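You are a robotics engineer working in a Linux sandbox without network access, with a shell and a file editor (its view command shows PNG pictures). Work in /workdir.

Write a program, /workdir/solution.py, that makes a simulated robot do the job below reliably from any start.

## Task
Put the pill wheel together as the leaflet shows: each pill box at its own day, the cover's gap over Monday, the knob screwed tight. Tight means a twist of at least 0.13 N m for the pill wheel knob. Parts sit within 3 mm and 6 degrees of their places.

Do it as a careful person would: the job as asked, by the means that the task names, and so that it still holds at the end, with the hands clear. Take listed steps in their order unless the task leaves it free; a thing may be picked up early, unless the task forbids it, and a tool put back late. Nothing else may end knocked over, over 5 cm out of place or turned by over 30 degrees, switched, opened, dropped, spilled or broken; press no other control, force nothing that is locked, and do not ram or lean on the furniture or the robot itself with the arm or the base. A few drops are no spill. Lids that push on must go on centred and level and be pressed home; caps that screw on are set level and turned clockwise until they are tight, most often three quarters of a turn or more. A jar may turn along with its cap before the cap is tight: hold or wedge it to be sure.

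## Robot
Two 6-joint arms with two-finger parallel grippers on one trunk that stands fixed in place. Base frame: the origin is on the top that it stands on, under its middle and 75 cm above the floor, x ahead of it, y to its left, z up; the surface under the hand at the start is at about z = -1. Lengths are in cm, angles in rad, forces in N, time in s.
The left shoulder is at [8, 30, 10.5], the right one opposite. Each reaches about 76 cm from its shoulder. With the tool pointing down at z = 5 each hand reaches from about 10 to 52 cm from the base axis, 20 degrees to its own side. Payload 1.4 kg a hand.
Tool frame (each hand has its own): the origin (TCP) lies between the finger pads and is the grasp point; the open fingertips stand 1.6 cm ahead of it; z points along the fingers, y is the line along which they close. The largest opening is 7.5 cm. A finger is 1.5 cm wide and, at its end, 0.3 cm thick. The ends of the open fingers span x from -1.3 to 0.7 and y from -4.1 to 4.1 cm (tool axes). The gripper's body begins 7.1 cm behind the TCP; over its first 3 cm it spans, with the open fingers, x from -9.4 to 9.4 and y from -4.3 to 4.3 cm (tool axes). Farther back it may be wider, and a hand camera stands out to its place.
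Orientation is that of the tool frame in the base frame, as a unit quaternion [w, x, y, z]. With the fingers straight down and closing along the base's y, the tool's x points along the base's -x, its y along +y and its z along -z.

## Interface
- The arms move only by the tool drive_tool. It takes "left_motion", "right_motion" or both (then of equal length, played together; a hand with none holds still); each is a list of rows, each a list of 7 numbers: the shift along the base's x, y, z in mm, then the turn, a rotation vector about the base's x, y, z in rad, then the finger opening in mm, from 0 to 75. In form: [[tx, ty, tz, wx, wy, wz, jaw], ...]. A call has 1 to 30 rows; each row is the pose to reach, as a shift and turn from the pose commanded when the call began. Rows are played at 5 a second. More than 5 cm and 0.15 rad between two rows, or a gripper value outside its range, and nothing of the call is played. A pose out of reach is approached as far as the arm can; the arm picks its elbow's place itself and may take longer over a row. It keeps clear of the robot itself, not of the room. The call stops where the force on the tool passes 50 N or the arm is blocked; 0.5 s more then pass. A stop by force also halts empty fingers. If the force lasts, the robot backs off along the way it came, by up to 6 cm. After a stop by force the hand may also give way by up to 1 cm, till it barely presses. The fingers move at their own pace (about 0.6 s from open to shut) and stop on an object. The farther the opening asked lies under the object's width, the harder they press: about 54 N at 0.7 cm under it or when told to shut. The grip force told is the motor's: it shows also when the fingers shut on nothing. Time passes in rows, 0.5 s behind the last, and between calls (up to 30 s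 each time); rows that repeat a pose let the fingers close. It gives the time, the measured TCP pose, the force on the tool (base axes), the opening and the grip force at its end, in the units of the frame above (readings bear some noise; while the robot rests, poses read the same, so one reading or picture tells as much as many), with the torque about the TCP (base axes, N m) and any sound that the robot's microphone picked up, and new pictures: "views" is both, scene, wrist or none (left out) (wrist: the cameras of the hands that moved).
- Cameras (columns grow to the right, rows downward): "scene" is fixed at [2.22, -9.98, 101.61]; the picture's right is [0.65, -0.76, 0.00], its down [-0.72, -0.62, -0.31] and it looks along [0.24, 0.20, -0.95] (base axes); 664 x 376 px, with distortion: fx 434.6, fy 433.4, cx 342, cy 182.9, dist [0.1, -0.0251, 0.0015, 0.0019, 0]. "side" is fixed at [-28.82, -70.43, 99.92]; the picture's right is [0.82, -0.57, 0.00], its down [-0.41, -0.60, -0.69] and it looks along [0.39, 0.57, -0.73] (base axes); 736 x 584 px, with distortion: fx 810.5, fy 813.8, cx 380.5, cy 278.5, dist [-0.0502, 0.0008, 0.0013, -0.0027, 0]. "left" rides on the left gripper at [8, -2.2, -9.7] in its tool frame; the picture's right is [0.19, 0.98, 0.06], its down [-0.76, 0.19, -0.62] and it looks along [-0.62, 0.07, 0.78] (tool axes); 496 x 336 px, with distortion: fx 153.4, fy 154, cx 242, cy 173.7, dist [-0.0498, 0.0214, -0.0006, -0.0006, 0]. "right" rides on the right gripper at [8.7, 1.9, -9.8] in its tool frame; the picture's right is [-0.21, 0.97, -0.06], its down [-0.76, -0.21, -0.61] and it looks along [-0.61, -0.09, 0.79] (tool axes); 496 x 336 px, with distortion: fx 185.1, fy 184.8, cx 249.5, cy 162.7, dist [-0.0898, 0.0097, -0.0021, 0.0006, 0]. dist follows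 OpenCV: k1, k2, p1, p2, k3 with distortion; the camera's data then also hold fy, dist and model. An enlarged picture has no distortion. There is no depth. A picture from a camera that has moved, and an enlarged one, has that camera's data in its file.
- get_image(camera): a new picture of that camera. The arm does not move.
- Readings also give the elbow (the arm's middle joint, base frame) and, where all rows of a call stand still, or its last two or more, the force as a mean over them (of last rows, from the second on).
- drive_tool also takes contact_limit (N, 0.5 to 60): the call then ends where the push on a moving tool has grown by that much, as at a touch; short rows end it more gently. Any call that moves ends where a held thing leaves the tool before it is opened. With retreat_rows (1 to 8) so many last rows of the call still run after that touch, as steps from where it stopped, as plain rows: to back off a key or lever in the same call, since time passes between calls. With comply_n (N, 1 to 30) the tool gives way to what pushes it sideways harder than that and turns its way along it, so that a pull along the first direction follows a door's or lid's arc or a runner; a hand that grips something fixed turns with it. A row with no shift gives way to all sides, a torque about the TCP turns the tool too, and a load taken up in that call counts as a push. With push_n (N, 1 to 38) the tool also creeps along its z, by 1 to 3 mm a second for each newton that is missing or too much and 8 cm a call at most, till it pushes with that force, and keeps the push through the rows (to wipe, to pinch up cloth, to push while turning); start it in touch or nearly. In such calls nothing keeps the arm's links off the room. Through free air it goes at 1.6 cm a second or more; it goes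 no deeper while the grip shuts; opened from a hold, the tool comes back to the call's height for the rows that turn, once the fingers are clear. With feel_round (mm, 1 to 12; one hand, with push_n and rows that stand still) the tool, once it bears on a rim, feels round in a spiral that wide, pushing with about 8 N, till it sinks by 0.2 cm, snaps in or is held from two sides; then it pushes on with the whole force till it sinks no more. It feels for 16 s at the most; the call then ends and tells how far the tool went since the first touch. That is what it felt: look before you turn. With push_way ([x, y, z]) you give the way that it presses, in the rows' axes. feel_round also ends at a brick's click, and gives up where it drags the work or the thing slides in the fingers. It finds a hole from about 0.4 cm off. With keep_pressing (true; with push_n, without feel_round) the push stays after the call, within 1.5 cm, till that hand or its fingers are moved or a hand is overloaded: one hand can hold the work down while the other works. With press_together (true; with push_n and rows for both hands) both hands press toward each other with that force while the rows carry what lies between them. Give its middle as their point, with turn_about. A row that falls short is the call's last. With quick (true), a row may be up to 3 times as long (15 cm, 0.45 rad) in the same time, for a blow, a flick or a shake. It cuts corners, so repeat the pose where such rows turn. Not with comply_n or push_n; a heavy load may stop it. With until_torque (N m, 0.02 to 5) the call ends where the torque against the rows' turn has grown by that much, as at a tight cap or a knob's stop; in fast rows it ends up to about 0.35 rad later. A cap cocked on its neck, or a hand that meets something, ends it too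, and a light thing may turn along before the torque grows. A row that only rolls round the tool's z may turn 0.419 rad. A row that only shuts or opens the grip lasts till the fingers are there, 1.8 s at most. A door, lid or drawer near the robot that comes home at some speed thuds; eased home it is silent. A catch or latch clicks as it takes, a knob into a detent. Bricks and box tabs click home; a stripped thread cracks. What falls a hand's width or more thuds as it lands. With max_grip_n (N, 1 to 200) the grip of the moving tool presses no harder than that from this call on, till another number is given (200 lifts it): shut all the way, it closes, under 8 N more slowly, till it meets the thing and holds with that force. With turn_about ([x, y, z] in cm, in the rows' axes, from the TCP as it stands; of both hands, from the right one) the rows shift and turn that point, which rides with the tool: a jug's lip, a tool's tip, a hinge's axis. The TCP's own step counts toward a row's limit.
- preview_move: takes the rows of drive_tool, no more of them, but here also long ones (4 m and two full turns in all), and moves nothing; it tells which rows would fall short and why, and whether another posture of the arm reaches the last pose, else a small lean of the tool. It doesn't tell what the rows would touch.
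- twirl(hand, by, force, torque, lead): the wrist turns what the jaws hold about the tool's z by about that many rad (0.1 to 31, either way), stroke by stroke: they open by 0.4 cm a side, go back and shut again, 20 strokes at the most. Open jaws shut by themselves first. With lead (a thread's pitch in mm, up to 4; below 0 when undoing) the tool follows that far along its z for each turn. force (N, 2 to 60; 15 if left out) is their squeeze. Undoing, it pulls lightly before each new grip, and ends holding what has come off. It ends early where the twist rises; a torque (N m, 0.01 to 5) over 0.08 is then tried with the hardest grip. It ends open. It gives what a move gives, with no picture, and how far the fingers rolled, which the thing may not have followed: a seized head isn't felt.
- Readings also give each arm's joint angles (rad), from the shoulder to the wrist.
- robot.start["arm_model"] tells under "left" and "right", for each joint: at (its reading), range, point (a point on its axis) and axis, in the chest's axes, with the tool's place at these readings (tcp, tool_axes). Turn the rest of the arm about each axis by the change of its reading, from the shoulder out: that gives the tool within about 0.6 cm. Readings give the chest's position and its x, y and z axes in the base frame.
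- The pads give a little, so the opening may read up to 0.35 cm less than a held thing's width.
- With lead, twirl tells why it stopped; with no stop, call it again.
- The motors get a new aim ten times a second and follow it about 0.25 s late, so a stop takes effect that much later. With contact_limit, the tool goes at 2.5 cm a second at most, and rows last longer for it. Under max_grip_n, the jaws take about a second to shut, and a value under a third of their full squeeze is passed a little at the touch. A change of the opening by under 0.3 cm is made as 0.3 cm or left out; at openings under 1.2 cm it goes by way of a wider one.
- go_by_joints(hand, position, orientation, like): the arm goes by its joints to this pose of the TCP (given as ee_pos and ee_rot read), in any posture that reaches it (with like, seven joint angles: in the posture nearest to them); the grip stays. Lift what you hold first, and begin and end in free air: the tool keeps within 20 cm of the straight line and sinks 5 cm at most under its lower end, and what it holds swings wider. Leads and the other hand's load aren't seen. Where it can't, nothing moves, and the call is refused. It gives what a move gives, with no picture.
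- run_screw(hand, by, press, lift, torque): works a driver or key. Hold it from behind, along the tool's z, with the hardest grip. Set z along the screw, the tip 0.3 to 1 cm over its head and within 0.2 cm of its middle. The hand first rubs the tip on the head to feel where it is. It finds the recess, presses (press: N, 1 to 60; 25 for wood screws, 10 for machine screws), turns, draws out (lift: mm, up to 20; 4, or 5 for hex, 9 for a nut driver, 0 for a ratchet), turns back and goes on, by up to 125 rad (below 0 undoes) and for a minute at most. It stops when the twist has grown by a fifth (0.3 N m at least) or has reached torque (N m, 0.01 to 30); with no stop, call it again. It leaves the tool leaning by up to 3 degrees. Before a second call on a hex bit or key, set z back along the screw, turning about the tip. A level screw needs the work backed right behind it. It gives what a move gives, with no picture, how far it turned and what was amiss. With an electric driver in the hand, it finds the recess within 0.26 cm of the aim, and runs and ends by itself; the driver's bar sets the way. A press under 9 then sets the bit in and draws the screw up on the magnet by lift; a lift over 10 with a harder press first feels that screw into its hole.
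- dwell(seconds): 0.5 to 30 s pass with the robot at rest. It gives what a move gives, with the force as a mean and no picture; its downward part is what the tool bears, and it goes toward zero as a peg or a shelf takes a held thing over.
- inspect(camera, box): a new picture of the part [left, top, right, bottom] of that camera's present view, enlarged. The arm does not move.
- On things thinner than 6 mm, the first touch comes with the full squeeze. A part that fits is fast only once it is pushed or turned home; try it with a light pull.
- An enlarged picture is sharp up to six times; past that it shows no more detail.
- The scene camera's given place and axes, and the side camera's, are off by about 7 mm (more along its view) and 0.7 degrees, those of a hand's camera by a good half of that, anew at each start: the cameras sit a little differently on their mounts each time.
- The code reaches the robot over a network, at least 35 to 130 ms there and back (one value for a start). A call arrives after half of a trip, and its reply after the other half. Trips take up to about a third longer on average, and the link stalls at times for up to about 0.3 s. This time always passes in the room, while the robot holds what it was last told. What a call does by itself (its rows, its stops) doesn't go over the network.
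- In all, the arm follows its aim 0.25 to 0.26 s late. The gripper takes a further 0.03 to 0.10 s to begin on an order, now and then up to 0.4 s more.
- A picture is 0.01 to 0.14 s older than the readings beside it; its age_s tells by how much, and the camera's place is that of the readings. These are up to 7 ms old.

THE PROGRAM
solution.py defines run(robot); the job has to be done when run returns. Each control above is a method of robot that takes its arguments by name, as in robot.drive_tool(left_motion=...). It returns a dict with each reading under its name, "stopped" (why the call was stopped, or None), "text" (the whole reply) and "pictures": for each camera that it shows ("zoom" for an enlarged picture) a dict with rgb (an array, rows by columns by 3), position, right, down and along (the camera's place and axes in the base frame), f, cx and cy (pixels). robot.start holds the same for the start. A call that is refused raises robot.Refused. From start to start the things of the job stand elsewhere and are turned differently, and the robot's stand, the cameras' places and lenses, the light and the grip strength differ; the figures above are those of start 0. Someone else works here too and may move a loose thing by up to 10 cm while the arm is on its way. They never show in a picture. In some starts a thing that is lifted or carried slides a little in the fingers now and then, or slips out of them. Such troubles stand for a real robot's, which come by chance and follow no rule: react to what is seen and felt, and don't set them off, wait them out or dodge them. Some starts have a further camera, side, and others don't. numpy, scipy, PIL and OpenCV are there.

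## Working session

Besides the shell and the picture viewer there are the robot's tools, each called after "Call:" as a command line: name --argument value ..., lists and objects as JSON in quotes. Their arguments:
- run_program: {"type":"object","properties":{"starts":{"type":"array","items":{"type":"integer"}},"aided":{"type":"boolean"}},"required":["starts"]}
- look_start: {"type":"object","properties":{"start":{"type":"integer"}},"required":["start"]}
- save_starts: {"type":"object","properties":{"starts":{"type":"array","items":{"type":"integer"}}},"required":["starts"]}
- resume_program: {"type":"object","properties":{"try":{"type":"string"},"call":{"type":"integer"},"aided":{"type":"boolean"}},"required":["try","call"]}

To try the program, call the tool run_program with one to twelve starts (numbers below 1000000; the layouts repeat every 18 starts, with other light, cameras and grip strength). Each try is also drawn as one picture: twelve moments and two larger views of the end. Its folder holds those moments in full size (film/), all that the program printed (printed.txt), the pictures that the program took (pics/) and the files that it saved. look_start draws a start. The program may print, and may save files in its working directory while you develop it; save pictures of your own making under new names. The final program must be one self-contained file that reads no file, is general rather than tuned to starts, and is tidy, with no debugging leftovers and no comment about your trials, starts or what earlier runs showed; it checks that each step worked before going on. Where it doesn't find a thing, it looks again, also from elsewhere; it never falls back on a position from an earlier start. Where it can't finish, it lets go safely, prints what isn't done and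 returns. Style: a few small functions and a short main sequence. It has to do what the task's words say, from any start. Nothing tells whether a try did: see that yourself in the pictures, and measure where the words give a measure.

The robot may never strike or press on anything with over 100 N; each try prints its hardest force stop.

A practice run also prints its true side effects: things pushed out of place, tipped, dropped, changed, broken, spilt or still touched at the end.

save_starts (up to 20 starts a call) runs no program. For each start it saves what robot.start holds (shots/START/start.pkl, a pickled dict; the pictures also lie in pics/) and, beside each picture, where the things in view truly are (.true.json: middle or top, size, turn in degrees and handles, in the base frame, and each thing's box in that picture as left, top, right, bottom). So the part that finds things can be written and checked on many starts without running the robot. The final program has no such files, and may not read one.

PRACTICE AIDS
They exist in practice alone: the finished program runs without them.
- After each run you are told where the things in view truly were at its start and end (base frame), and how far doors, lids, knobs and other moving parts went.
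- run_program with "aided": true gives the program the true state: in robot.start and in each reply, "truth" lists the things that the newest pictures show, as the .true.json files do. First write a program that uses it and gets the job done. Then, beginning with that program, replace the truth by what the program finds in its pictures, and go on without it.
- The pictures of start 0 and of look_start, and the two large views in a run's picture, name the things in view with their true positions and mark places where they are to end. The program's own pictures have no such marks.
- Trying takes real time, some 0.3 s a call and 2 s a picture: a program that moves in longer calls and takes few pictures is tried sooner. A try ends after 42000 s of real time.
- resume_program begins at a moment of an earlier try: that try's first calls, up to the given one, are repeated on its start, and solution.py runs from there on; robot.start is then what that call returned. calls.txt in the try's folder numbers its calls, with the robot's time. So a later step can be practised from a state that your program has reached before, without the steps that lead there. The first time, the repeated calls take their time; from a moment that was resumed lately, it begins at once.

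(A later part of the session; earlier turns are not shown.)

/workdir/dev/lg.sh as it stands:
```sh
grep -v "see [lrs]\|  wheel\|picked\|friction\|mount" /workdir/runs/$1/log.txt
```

```bash
cd /workdir; ls; ls runs | tail -20; wc -l src/*; bash dev/lg.sh 030_start46 | tail -80
```

```text
__pycache__
build.sh
dev
lst.py
mont.py
pics
runs
shots
solution.py
src
start0
v
027_start43
027_start44
027_start45
027_start46
027_start48
027_start49
027_start50
027_start52
028_start3
029_start3
030_start101
030_start107
030_start111
030_start112
030_start116
030_start15
030_start42
030_start46
030_start49
030_start50
  126 src/p1_shapes.py
  217 src/p2_vision.py
  197 src/p3_arm.py
  265 src/p4_bench.py
  160 src/p5_survey.py
  113 src/p6_plan.py
  236 src/p7_task.py
 1314 total
[438 714s] PLAN Sunday box right from (31.8 -25.6 -0.7) lean (0) w (4.0) to (26.6 -6.8 1.2) True
[440 717s] SETBACK see_part the Sunday box is not where it should be share 0.37
[446 723s] SETBACK see_part the Sunday box is not where it should be share 0.33
[447 723s] SETBACK see_part the Sunday box is not where it should be share 0.29
[453 739s] SETBACK see_part the Sunday box is not where it should be share 0.32
[454 739s] SETBACK see_part the Sunday box is not where it should be share 0.27
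[458 752s] SETBACK see_part the Sunday box is not where it should be share 0.30
[459 752s] SETBACK see_part the Sunday box is not where it should be share 0.29
[461 752s] SETBACK see_part the Sunday box is not where it should be share 0.00
[463 752s] SETBACK see_part the Sunday box is not where it should be share 0.00
[467 766s] SETBACK see_part the Sunday box is not where it should be share 0.37
[468 766s] SETBACK see_part the Sunday box is not where it should be share 0.27
[470 766s] SETBACK see_part the Sunday box is not where it should be share 0.00
[472 766s] SETBACK see_part the Sunday box is not where it should be share 0.49
[473 766s] SETBACK see_part the Sunday box is not where it should be share 0.46
[477 783s] SETBACK see_part the Sunday box is not where it should be share 0.29
[479 783s] SETBACK see_part the Sunday box is not where it should be share 0.43
[480 783s] SETBACK see_part the Sunday box is not where it should be share 0.09
[482 783s] SURVEY wheel (30.4 -3.9) (-104.1) dia (17.98) Su(31.6 -25.3 93.6) co(22.6 -38.3 35.6) kn(37.8 23.1 -11.9)
[483 783s] PLAN Sunday box right from (31.6 -25.3 -0.2) lean (10) w (4.0) to (26.6 -6.8 1.2) True
[487 802s] SETBACK see_part the Sunday box is not where it should be share 0.32
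[494 809s] SETBACK see_part the Sunday box is not where it should be share 0.30
[495 809s] SETBACK see_part the Sunday box is not where it should be share 0.29
[501 826s] SETBACK see_part the Sunday box is not where it should be share 0.31
[502 826s] SETBACK see_part the Sunday box is not where it should be share 0.29
[506 838s] SETBACK see_part the Sunday box is not where it should be share 0.29
[507 838s] SETBACK see_part the Sunday box is not where it should be share 0.29
[509 838s] SETBACK see_part the Sunday box is not where it should be share 0.00
[511 838s] SETBACK see_part the Sunday box is not where it should be share 0.00
[515 854s] SETBACK see_part the Sunday box is not where it should be share 0.33
[516 854s] SETBACK see_part the Sunday box is not where it should be share 0.29
[518 854s] SETBACK see_part the Sunday box is not where it should be share 0.00
[520 854s] SETBACK see_part the Sunday box is not where it should be share 0.42
[521 854s] SETBACK see_part the Sunday box is not where it should be share 0.39
[525 873s] SETBACK see_part the Sunday box is not where it should be share 0.29
[527 873s] SETBACK see_part the Sunday box is not where it should be share 0.49
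[528 873s] SETBACK see_part the Sunday box is not where it should be share 0.11
[530 873s] SURVEY wheel (30.4 -3.9) (-104.1) dia (17.98) Su(31.6 -25.2 93.5) co(22.6 -38.3 35.6) kn(37.8 23.1 -12.0)
[531 873s] PLAN Sunday box right from (31.6 -25.2 -0.2) lean (10) w (4.0) to (26.6 -6.8 1.2) True
[535 893s] SETBACK see_part the Sunday box is not where it should be share 0.54
[542 900s] SETBACK see_part the Sunday box is not where it should be share 0.29
[543 900s] SETBACK see_part the Sunday box is not where it should be share 0.29
[549 917s] SETBACK see_part the Sunday box is not where it should be share 0.31
[550 917s] SETBACK see_part the Sunday box is not where it should be share 0.29
[554 930s] SETBACK see_part the Sunday box is not where it should be share 0.30
[555 930s] SETBACK see_part the Sunday box is not where it should be share 0.29
[557 930s] SETBACK see_part the Sunday box is not where it should be share 0.00
[559 930s] SETBACK see_part the Sunday box is not where it should be share 0.00
[563 946s] SETBACK see_part the Sunday box is not where it should be share 0.34
[564 946s] SETBACK see_part the Sunday box is not where it should be share 0.27
[566 946s] SETBACK see_part the Sunday box is not where it should be share 0.00
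[568 946s] SETBACK see_part the Sunday box is not where it should be share 0.51
[569 946s] SETBACK see_part the Sunday box is not where it should be share 0.39
[573 965s] SETBACK see_part the Sunday box is not where it should be share 0.29
[575 965s] SETBACK see_part the Sunday box is not where it should be share 0.43
[576 965s] SETBACK see_part the Sunday box is not where it should be share 0.10
[578 965s] SURVEY wheel (30.4 -3.9) (-104.1) dia (17.98) Su(31.7 -25.3 93.3) co(22.6 -38.3 35.6) kn(37.8 23.1 -11.9)
[579 965s] PLAN Sunday box right from (31.7 -25.3 -0.2) lean (20) w (4.0) to (26.6 -6.8 1.2) True
[591 1002s] SETBACK see_part the Sunday box is not where it should be share 0.23
[599 1012s] SURVEY wheel (30.4 -3.9) (-104.1) dia (17.98) Su(31.8 -25.6 93.6) co(22.6 -38.3 35.6) kn(37.8 23.1 -11.9)
[606 1031s] PLAN Sunday box right from (32.6 -26.0 -0.7) lean (0) w (4.0) to (26.6 -6.8 1.2) True
[608 1034s] SETBACK see_part the Sunday box is not where it should be share 0.20
[614 1040s] SETBACK see_part the Sunday box is not where it should be share 0.43
[615 1040s] SETBACK see_part the Sunday box is not where it should be share 0.06
[621 1056s] SETBACK see_part the Sunday box is not where it should be share 0.46
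[622 1056s] SETBACK see_part the Sunday box is not where it should be share 0.07
[626 1069s] SETBACK see_part the Sunday box is not where it should be share 0.46
[627 1069s] SETBACK see_part the Sunday box is not where it should be share 0.15
[629 1069s] SETBACK see_part the Sunday box is not where it should be share 0.00
[631 1069s] SETBACK see_part the Sunday box is not where it should be share 0.00
[635 1084s] SETBACK see_part the Sunday box is not where it should be share 0.49
[636 1084s] SETBACK see_part the Sunday box is not where it should be share 0.13
[638 1084s] SETBACK see_part the Sunday box is not where it should be share 0.00
[640 1084s] SETBACK see_part the Sunday box is not where it should be share 0.46
[641 1084s] SETBACK see_part the Sunday box is not where it should be share 0.19
[645 1101s] SETBACK see_part the Sunday box is not where it should be share 0.06
[647 1101s] SETBACK see_part the Sunday box is not where it should be share 0.49
[648 1101s] SETBACK see_part the Sunday box is not where it should be share 0.18
[650 1101s] SURVEY wheel (30.4 -3.9) (-104.1) dia (17.98) Su(32.3 -25.6 87.6) co(22.6 -38.3 35.6) kn(37.8 23.1 -12.0)
[650 1101s] END real 1353
```

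```bash
cd /workdir; cat src/p7_task.py
```

```text
# ---------------------------------------------------------------- handling the parts

def hover(bench, arm, part, grasp):
    """Looks at the part from close over it; tells whether it lies as the plan took it to."""
    planned = part.pose
    arm.jaw = min(7.5, grasp.width + 1.4)
    approach(bench, arm, raised(planned @ grasp.pose, 4.0))
    see_part(bench, arm, part, planned, 1.6, bench.lean(planned), 0.24)
    return norm(difference(part.pose, planned) / (2, 2, 2, 0.2, 0.2, 0.2)) < 1


def pick(bench, arm, part, grasp):
    arm.move(raised(part.pose @ grasp.pose, 2.2), within=0.3)
    see_part(bench, arm, part, part.pose, 0.8, bench.lean(part.pose))
    arm.move(part.pose @ grasp.pose, within=0.15)
    grip(arm, part, grasp)
    arm.load, arm.hold = part, inv(arm.tool) @ part.pose
    arm.move(raised(arm.tool, 1.5))
    see_load(bench, arm)


def grip(arm, part, grasp):
    arm.set_jaw(0)
    if abs(arm.gap + 0.1 - grasp.width) > 0.5:
        raise Setback(f"the fingers missed the {part.name}")


def release(arm, play, lift=3.0):
    arm.set_jaw(arm.gap + play)
    arm.load = None
    arm.move(raised(arm.tool, lift))


def set_down(bench, arm, place):
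    part = arm.load
    approach(bench, arm, raised(place, 1.5) @ inv(arm.hold))
    arm.move(raised(place, -0.1) @ inv(arm.hold))
    release(arm, 1.2)
    see_part(bench, arm, part, place)


def lower(bench, arm, mouth):
    """Lines the held part up over a pose on the wheel and lowers it gently; tells how far past that pose it got."""
    arm.move(bench.wheel @ raised(mouth, 0.6) @ inv(arm.hold), within=0.25)
    see_load(bench, arm)
    for _ in range(2):
        see_wheel(bench, arm)
        arm.trim((bench.wheel @ mouth)[:3, 3])
    entered, inside = (arm.reach_for((bench.wheel @ raised(mouth, -depth))[:3, 3]) for depth in (0.5, 1.0))
    arm.follow([arm.q + (entered - arm.q) * (0, 1, 0, 0, 0, 0), inside], SLOW / 2)
    see_wheel(bench, arm)
    return -(inv(bench.wheel @ mouth) @ arm.tool @ arm.hold)[2, 3]


def insert(bench, arm, seat, mouth):
    """Lowers the held part till it is past its seat's mouth, trying round about.

    A box comes in from outside, where the gap between its neighbours is wider.
    """
    start = {"box": (1.8, 0, 4.5), "cover": (0, 0, 4.5), "knob": (0, 0, 2.8)}[arm.load.kind]
    approach(bench, arm, bench.wheel @ seat @ pose(start) @ inv(arm.hold))
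    see_load(bench, arm)
    see_wheel(bench, arm, 2.0)
    misjudged = np.zeros(2)
    for attempt in range(8):
        aside = arc(0.05 * np.sqrt(max(0, attempt - 1)), 2.4 * attempt, count=1)[0] + attempt % 2 * misjudged
        depth = lower(bench, arm, seat @ pose((*aside, mouth)))
        if depth > 0.3:
            return
        # It rests on the rim, so any depth that it seems to have is an error along the line of sight.
        sight = (inv(bench.wheel @ seat) @ arm.camera)[:3, 3]
        misjudged = -depth * sight[:2] / sight[2]
        arm.move(raised(arm.tool, 0.7))
    raise Setback(f"the {arm.load.name} does not go into its seat")


def put_in(bench, arm, goal):
    """Puts the held part into its seat; the knob is only set on the stud."""
    part, seat = arm.load, bench.seat(arm.load)
    if part is bench.knob:
        seat = seat @ yawed(yaw_of(inv(bench.wheel) @ goal))
    mouth = (WALL if part.kind == "box" else POST) * bench.scale - seat[2, 3]
    insert(bench, arm, seat, mouth)
    if part is bench.cover:
        arm.move(bench.wheel @ raised(seat, 1.0) @ inv(arm.hold))
        see_load(bench, arm)
        see_wheel(bench, arm)
        arm.move(bench.wheel @ raised(seat, -0.1) @ inv(arm.hold))
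    left = arm.tool @ arm.hold
    release(arm, 0.6 if part.kind == "box" else 1.2)
    see_wheel(bench, arm)
    see_part(bench, arm, part, left, lean=0.1)


def in_place(bench, part):
    aside, high, tipped, turned = {"box": (0.5, 0.22, 0.13, 0.1), "cover": (0.3, 0.25, 0.05, 0.045),
                                   "knob": (0.3, 0.9, 0.15, np.inf)}[part.kind]
    offset = bench.offset(part)
    return norm(offset[:2, 3]) < aside and offset[2, 3] < high and tilt_of(offset) < tipped and abs(yaw_of(offset)) < turned


def install(bench, part):
    """Brings a part to its seat, by way of resting places where no single grasp will do."""
    for _ in range(10):
        arm, grasp, goal, final = plan(bench, part)
        if hover(bench, arm, part, grasp) and not in_place(bench, part):
            pick(bench, arm, part, grasp)
            (put_in if final else set_down)(bench, arm, goal)
        part.seated = in_place(bench, part)
        if part.seated:
            return
    raise Setback(f"the {part.name} does not stay in its seat")


def misplaced(bench, parts):
    """Looks over the wheel, and gives those of these parts that do not sit in their places."""
    arm = min(bench.arms, key=lambda arm: norm(arm.foot - bench.wheel[:2, 3]))
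    for swing in (0, 0.8):
        if parts:
            approach(bench, arm, gaze(bench, arm, swing, 24))
            see_wheel(bench, arm, 2.0)
            parts = [part for part in parts if not (on_seat(bench, arm, part) and in_place(bench, part))]
    return parts


def check_boxes(bench):
    for box in misplaced(bench, bench.boxes):
        box.seated = False
    for box in bench.boxes:
        if not box.seated:
            install(bench, box)


def check_cover(bench):
    if misplaced(bench, [bench.cover]):
        raise Setback("the cover's gap is not over Monday")


def stroke(arm, grips, down, twists):
    """Turns the knob step by step, pressing the wheel onto the table; adds to the twists felt, and tells if it's tight."""
    press, stride = 1.2, 1 if down else 3
    for end in range(stride, len(grips), stride):
        arm.follow(arm.solve(raised(grips[end - stride + 1:end + 1], -press), arm.q)[0])
        twist = arm.reply[arm.name + "_torque"][2]
        growth = twist - np.median(twists)
        twists.append(twist)
        if growth > TIGHT:
            break
        if down and growth > TIGHT / 2:
            press = 2.2
    arm.follow([arm.posture(grips[end])])
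    return down and growth > TIGHT


def tighten(bench):
    """Screws the knob down in quarter turns, taking it anew for each, till the twist has grown enough."""
    knob, twists = bench.knob, [0.1] * 9
    knob.pose = bench.wheel @ raised(bench.seat(knob), 0.4)
    arm, grasp, goal, _ = plan(bench, knob)

    def grips():
        axis = bench.wheel @ raised(bench.seat(knob), bench.offset(knob)[2, 3] + 0.1)
        return np.array([axis @ yawed(yaw_of(inv(axis) @ goal) - turn) @ grasp.pose for turn in np.linspace(0, np.pi / 2, 10)])

    arm.jaw = grasp.width + 1.2
    approach(bench, arm, goal @ grasp.pose)
    for _ in range(40):
        see_wheel(bench, arm, 1.5)
        see_part(bench, arm, knob, grips()[0] @ inv(grasp.pose), 0.8)
        arm.move(grips()[0], within=0.2)
        grip(arm, knob, grasp)
        if stroke(arm, grips(), bench.offset(knob)[2, 3] < 0.2, twists):
            return release(arm, 1.4)
        arm.set_jaw(grasp.width + 1.2)
        arm.follow(arm.solve(grips()[::-1], arm.q)[0])
    raise Setback("the knob does not get tight")


# ---------------------------------------------------------------- the job

def free_hands(bench):
    """Opens fingers that hold nothing loose, feels out an arm whose aim is not known, and parks both."""
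    for arm in bench.arms:
        if arm.jaw == 0 and (arm.load is None or arm.gap < 1):
            release(arm, 1.0)
    for arm in sorted(bench.arms, key=lambda arm: not arm.aim_known):
        if not arm.aim_known:
            park(bench, arm, 0)
            arm.feel_friction()
        park(bench, arm)


def take_stock(bench):
    """Finds everything anew and sets down what is still held: at the start, and after a setback."""
    free_hands(bench)
    find_leaflet(bench)
    find_wheel(bench)
    if not bench.calibrated:
        calibrate(bench)
    find_parts(bench)
    for arm in bench.arms:
        if arm.load:
            set_down(bench, arm, spare_place(bench, arm))


def persist(bench, step):
    """Does a step, taking stock after each setback; tells whether it got done."""
    for attempt in range(7):
        try:
            if attempt and step is not take_stock:
                take_stock(bench)
            step(bench)
            return True
        except (Setback, bench.robot.Refused) as setback:
            print(f"Looking again: {setback}.")
    return False


def run(robot):
    bench = Bench(robot)
    steps = {"finding the things": take_stock,
             **{f"seating the {box.name}": partial(install, part=box) for box in bench.boxes},
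             "checking the boxes": check_boxes,
             "putting the cover on": partial(install, part=bench.cover),
             "setting the knob on": partial(install, part=bench.knob),
             "tightening the knob": tighten,
             "checking the cover": check_cover,
             "clearing the hands": free_hands}
    for done, step in enumerate(steps.values()):
        if not persist(bench, step):
            persist(bench, take_stock)
            print("Not done:", ", ".join(list(steps)[done:]))
            return
    print("The pill wheel is put together.")
```

```bash
cd /workdir; cat src/p1_shapes.py src/p2_vision.py
```

```text
"""Assembles the pill wheel: the seven boxes, then the cover, then the knob.

The scene camera finds the parts. The hand cameras measure a held part and the wheel
side by side, by fitting their outlines, so errors of the arm's readings drop out.
Lengths are in cm, angles in rad; poses are 4 x 4 matrices.
"""
from contextlib import suppress
from dataclasses import dataclass, field
from functools import partial
from itertools import product

import cv2
import numpy as np
from numpy.linalg import inv, norm
from scipy.ndimage import gaussian_filter1d
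from scipy.optimize import least_squares
from scipy.spatial import ConvexHull
from scipy.spatial.transform import Rotation

DAYS = {"Monday": (175, 42, 38), "Tuesday": (200, 100, 35), "Wednesday": (205, 170, 38),
        "Thursday": (62, 125, 65), "Friday": (60, 92, 158), "Saturday": (108, 60, 128),
        "Sunday": (210, 122, 135)}
TEAL, WHITE = (55, 135, 123), (172, 165, 153)
SECTOR = 2 * np.pi / 7

# Heights of a wheel 19.6 across; all sizes of the kit go with one measured scale.
FLOOR, WALL, SHOULDER, POST = 1.47, 2.215, 5.02, 8.0
BOX_HEIGHT, HUB_HEIGHT, KNOB_HEIGHT = 3.46, 1.76, 2.28
BOX_RADIUS = 5.16
TIGHT = 0.22  # N m of twist beyond that of the free thread; 0.13 are asked for


class Setback(Exception):
    """A step did not work out; it may after a fresh look."""


# ---------------------------------------------------------------- geometry

def pose(shift=(0, 0, 0), turn=(0, 0, 0)):
    matrix = np.eye(4)
    matrix[:3, :3] = Rotation.from_rotvec(turn).as_matrix()
    matrix[:3, 3] = shift
    return matrix


def yawed(angle, shift=(0, 0, 0)):
    return pose(shift, (0, 0, angle))


def raised(poses, height):
    return pose((0, 0, height)) @ poses


def yaw_of(frame):
    return np.arctan2(frame[1, 0], frame[0, 0])


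def tilt_of(frame):
    return np.arccos(np.clip(frame[..., 2, 2], -1, 1))


def apply(frames, points):
    return np.asarray(points) @ np.swapaxes(frames[..., :3, :3], -1, -2) + frames[..., None, :3, 3]


def difference(a, b):
    """The shift and the rotation vector that lead from b to a."""
    turn = a[..., :3, :3] @ np.swapaxes(b[..., :3, :3], -1, -2)
    return np.concatenate([a[..., :3, 3] - b[..., :3, 3], Rotation.from_matrix(turn).as_rotvec()], -1)


def arc(radius, first=0.0, last=2 * np.pi * 47 / 48, count=48):
    angles = np.linspace(first, last, count)
    return np.c_[radius * np.cos(angles), radius * np.sin(angles)]


def rectangle(x0, x1, y0, y1):
    return np.array([(x0, y0), (x1, y0), (x1, y1), (x0, y1)], float)


def wedge(inner, outer, inset):
    """One day's sector, from a flat inner side to an outer arc, with its flanks inset."""
    half = inner * np.tan(SECTOR / 2) - inset / np.cos(SECTOR / 2)
    spread = SECTOR / 2 - np.arcsin(inset / outer)
    return np.vstack([(inner, -half), arc(outer, -spread, spread, 9), (inner, half)])


def prism(polygon, *heights):
    return np.vstack([np.c_[polygon, np.full(len(polygon), z)] for z in heights])


LOBES = [prism(arc(1.68 + 0.1 * np.cos(np.arange(48) * np.pi / 3)), z) for z in (0.62, 2.0)]
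SHAPES = {"box": prism(wedge(3.0, 7.32, 0.21) - (BOX_RADIUS, 0), 0, BOX_HEIGHT),
          "cover": prism(arc(2.07), 0.17, HUB_HEIGHT),
          "knob": np.vstack([prism(arc(1.13), 0), *LOBES, prism(arc(1.36), KNOB_HEIGHT)])}
COVER_DISC = prism(arc(7.64), 0, 0.33)
COVER_BARS = [apply(yawed(side * 0.446), prism(rectangle(2.0, 7.55, side * 0.015, side * 0.42), 0.2, 0.31))
              for side in (1, -1)]
PLATE = np.vstack([prism(arc(9.8), 0.1, FLOOR - 0.2), prism(arc(9.65), FLOOR)])
WHEEL_BODIES = [prism(arc(7.75), 0, WALL - 0.05), prism(arc(0.95), 0, SHOULDER), prism(arc(0.42), 0, POST)]
LABEL = prism(rectangle(7.92, 9.33, -1.735, 1.735), FLOOR)
LABEL_GAPS = arc(8.9, SECTOR / 2, 6.5 * SECTOR, 7)
POCKET = prism(wedge(2.94, 7.38, 0.15), WALL)

LEAFLET_LEAN = 0.53
LEAFLET = [prism(rectangle(LEAFLET_LEAN * z - 1, 21, -21.5, 21.5), z) for z in range(0, 31, 2)]

# Cross-sections of a finger as (z, back x, front x, thickness), from the tip to the root.
FINGER = [(1.6, -0.55, 0.6, 0.27), (-1.0, -2.63, 0.65, 0.7), (-3.0, -4.6, 0.7, 1.5),
          (-5.5, -9.4, 0.7, 2.3), (-10.0, -9.4, 0.7, 2.3)]


def finger_sections(gap, side, grow=0.0):
    return [prism(rectangle(back - grow, front + grow, side * (gap / 2 - grow), side * (gap / 2 + thick + grow)),
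                  z + grow) for z, back, front, thick in FINGER]


@dataclass(eq=False)
class Part:
    name: str
    kind: str
    colour: tuple
    pose: np.ndarray = None
    seated: bool = False
    tried: list = field(default_factory=list)  # the grasps chosen for it so far


# ---------------------------------------------------------------- fitting outlines to pictures

def chroma(rgb):
    logs = np.log(np.asarray(rgb, np.float32) + 15)
    return logs - logs.mean(-1, keepdims=True)


def like(colour):
    """A cue: a function of the pixels that is higher inside an outline than outside."""
    return lambda rgb: -norm(chroma(rgb) - chroma(colour), axis=-1)


def pale(rgb):
    return np.log(rgb.min(-1) + 40)


def not_pale(rgb):
    return -pale(rgb)


def dark(rgb):
    return -np.log(rgb.max(-1) + 10)


class View:
    """A picture, and the camera pose that came with it."""

    def __init__(self, picture):
        self.rgb = cv2.GaussianBlur(np.asarray(picture["rgb"], np.float32), (0, 0), 0.8)
        self.size = np.array(self.rgb.shape[1::-1])
        self.focal, self.centre = picture["f"], np.array([picture["cx"], picture["cy"]])
        axes = np.transpose([picture["right"], picture["down"], picture["along"]])
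        self.pose = pose(picture["position"], Rotation.from_matrix(axes).as_rotvec())

    def project(self, frame, points):
        seen = apply(frame, points)
        return seen[..., :2] / np.maximum(seen[..., 2:], 0.5) * self.focal + self.centre

    def shows(self, pixels):
        return ((pixels > 3) & (pixels < self.size - 4)).all(-1)


class Eye:
    """A camera that sits on its mount."""

    def __init__(self, robot, name):
        self.robot, self.name = robot, name
        self.lens = View(robot.start["pictures"][name])
        self.mount = self.lens.pose

    @property
    def camera(self):
        return self.mount

    def look(self, points=None):
        """A new picture without distortion, of the region round these points or of all in view."""
        size = self.lens.size
        pixels = np.array([(0, 0), size]) if points is None else self.lens.project(inv(self.camera), points)
        low = np.clip(pixels.min(0), 0, size - 40)
        high = np.clip(pixels.max(0), low + 40, size)
        return View(self.robot.inspect(camera=self.name, box=[int(v) for v in (*low, *high)])["pictures"]["zoom"])

    def screens(self):
        """What always stands in its view, as convex bodies in the camera's frame."""
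        return []


def sample(image, pixels):
    return cv2.remap(image, pixels.astype(np.float32), None, cv2.INTER_LINEAR, borderMode=cv2.BORDER_REPLICATE)


def along(corners, step=0.3, longest=np.inf):
    """Points and tangents round a closed outline, leaving out sides wider than `longest`."""
    points, tangents = [], []
    for a, b in zip(corners, np.roll(corners, -1, 0)):
        if norm((b - a)[:2]) < longest:
            count = max(1, int(norm(b - a) / step))
            points += [a + (b - a) * (i + 0.75) / (count + 0.5) for i in range(count)]
            tangents += [(b - a) / norm(b - a)] * count
    return np.array(points), np.array(tangents)


def silhouette(body, frame, step=0.15, longest=np.inf):
    seen = apply(frame, body)
    return along(body[ConvexHull(seen[:, :2] / np.maximum(seen[:, 2:], 0.5)).vertices[::-1]], step, longest)


def hidden(points, bodies):
    """Which points lie behind one of the convex bodies; all in the camera's frame."""
    covered = np.zeros(len(points), bool)
    for body in bodies:
        planes = ConvexHull(body).equations
        far, near = points @ planes[:, :3].T + planes[:, 3], planes[:, 3]
        crossing = far / (far - near + 1e-12)
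        enters = np.where(far > near, crossing, 0).max(1).clip(0)
        covered |= enters < np.where(far < near, crossing, 1).min(1).clip(max=1) - 0.003
    return covered


def wheel_edges(scale, frame, days):
    """Edge groups of the wheel's base, each (points, tangents, cue), for its empty days."""
    edges = [(*along(apply(yawed(-day * SECTOR), LABEL * scale), 0.2), not_pale) for day in range(7)]
    edges += [(*along(apply(yawed(-day * SECTOR), POCKET * scale), 0.4), not_pale) for day in days]
    return edges + [(*silhouette(PLATE * scale, frame, 0.6), pale)]


def box_edges(scale, frame, colour):
    return [(*silhouette(SHAPES["box"] * scale, frame), like(colour))]


def cover_edges(scale, frame, colour):
    hub = SHAPES["cover"] * scale
    edges = [(*silhouette(bar * scale, frame), like(colour)) for bar in COVER_BARS]
    rim = np.vstack([arc(7.64, 0.55, 2 * np.pi - 0.55, 80), arc(7.31, 2 * np.pi - 0.55, 0.55, 80)])
    edges.append((*along(prism(rim, 0.3) * scale, 0.5), pale))
    shown = [~hidden(apply(frame, points), [apply(frame, hub * 1.05)]) for points, _, _ in edges]
    edges = [(points[keep], tangents[keep], cue) for (points, tangents, cue), keep in zip(edges, shown)]
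    return edges + [(*silhouette(hub, frame), pale)]


def knob_edges(scale, frame, colour):
    """The lobes' lower rim on the near side, their upper rim on the far side, and the upright edges between."""
    cue, eye = like(colour), inv(frame)[:2, 3]
    points, tangents = silhouette(SHAPES["knob"] * scale, frame)
    upright = abs(tangents[:, 2]) > 0.99
    edges = [(points[upright], tangents[upright], cue)]
    for rim, side, least in zip(LOBES, (1, -1), (0.7, 0.1)):
        points, tangents = along(rim * scale, 0.1)
        keep = side * points[:, :2] @ eye > least * norm(eye) * norm(points[:, :2], axis=1)
        edges.append((points[keep], tangents[keep], cue))
    return edges


def part_edges(part, scale, frame):
    return {"box": box_edges, "cover": cover_edges, "knob": knob_edges}[part.kind](scale, frame, part.colour)


def finger_edges(gap):
    (tip, back, front, thin), (root, back2, front2, thick) = FINGER[:2]
    rim = np.array([(front2, thick, root), (front, thin, tip), (front, 0, tip), (back, 0, tip), (back2, 0, root)])
    rim += (0, gap / 2, 0)
    return [(*along(corners, 0.12, 3.0), dark) for corners in (rim, rim[::-1] * (1, -1, 1))]


def visible_edges(view, frame, edges, screens):
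    """For each edge group: its points in sight, their pixels, outward normals and the cue."""
    covered = hidden(apply(frame, np.vstack([group[0] for group in edges])), screens)
    for points, tangents, cue in edges:
        pixels = view.project(frame, points)
        ahead = view.project(frame, points + 0.01 * tangents) - pixels
        normals = ahead[:, ::-1] * (-1, 1) / (norm(ahead, axis=1, keepdims=True) + 1e-12)
        keep, covered = view.shows(pixels) & ~covered[:len(points)], covered[len(points):]
        if keep.any():
            yield points[keep], pixels[keep], normals[keep], cue


def find_edges(view, pixels, normals, cue, reach):
    """The likeliest edge within `reach` pixels along each normal, and how clear it is (0 to 1)."""
    steps = np.arange(-reach - 3, reach + 3.01, 0.5)
    line = pixels[:, None] + steps[:, None] * normals[:, None]
    across = normals[:, None, ::-1] * (1, -1)
    profile = np.mean([sample(view.rgb, line + k * across) for k in (-1.5, 0, 1.5)], 0)
    slope = norm(gaussian_filter1d(profile, 1.2, axis=1, order=1), axis=2)
    before, here, after, steps = slope[:, 4:-6], slope[:, 5:-5], slope[:, 6:-4], steps[5:-5]
    level = cue(profile)
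    drop = (level[:, :-10] - level[:, 10:]) * ((here >= before) & (here >= after))
    best = np.arange(len(pixels)), (drop * np.sqrt(here) * np.exp(-0.5 * (steps / reach) ** 2)).argmax(1)
    shift = steps[best[1]] + 0.25 * np.clip((before - after) / (before - 2 * here + after - 1e-9), -1, 1)[best]
    return pixels + shift[:, None] * normals, np.clip(drop[best] / 0.08 - 0.3, 0, 1)


def rough_fit(view, frame, model, reach, turns):
    """Slides the outline over the picture, by up to `reach` cm, to where it matches best."""
    per_cm = view.focal / frame[2, 3]
    blur = max(1.5, reach * per_cm / 14)
    shifts = np.array(list(product(np.linspace(-reach, reach, 31) * per_cm, repeat=2)))
    fields, tries = {}, []
    for turn in turns:
        turned, score = frame @ yawed(turn), np.zeros(len(shifts))
        for _, pixels, normals, cue in visible_edges(view, turned, *model(turned)):
            if cue not in fields:
                slope = np.dstack(np.gradient(cv2.GaussianBlur(cue(view.rgb), (0, 0), blur))[::-1])
                fields[cue] = slope / (norm(slope, axis=2, keepdims=True) + 0.05 / blur)
            score -= (sample(fields[cue], pixels + shifts[:, None]) * normals).sum((1, 2))
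        tries.append((score.max(), turned, shifts[score.argmax()]))
    _, turned, shift = max(tries, key=lambda entry: entry[0])
    return pose((*shift / per_cm, 0)) @ turned


def fit(view, guess, model, reach, spread, turns=(0,)):
    """Fits a model to a picture; gives its pose in the camera's frame and the share of edges found.

    model(frame) gives the edge groups and the bodies that may hide them; spread is how far
    the guess may be off along and about its own axes.
    """
    start = frame = rough_fit(view, guess, model, reach, turns)
    change, stiffness = np.zeros(6), np.diag(np.asarray(spread, float) ** -2)
    for width in (0.45, 0.35, 0.25, 0.17, 0.12, 0.08, 0.06):
        width = max(2.0, width * view.focal / frame[2, 3])
        groups = [(points, normals, *find_edges(view, pixels, normals, cue, width))
                  for points, pixels, normals, cue in visible_edges(view, frame, *model(frame))]
        if not groups:
            return guess, 0.0
        points, normals, targets, clarity = map(np.concatenate, zip(*groups))

        def misses(x):
            return ((view.project(start @ pose(x[:3], x[3:]), points) - targets) * normals).sum(1)

        for tolerance in np.maximum(0.6, width / np.array([2, 3, 4])):
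            miss = misses(change)
            slopes = np.array([(misses(change + 1e-5 * axis) - miss) / 1e-5 for axis in np.eye(6)])
            weighted = slopes * clarity / (tolerance + miss ** 2 / tolerance) ** 2
            change -= np.linalg.solve(weighted @ slopes.T + stiffness, weighted @ miss + stiffness @ change)
        frame = start @ pose(change[:3], change[3:])
    return frame, ((clarity > 0.3) & (abs(misses(change)) < width / 2)).sum() / max(len(points), 25)
```

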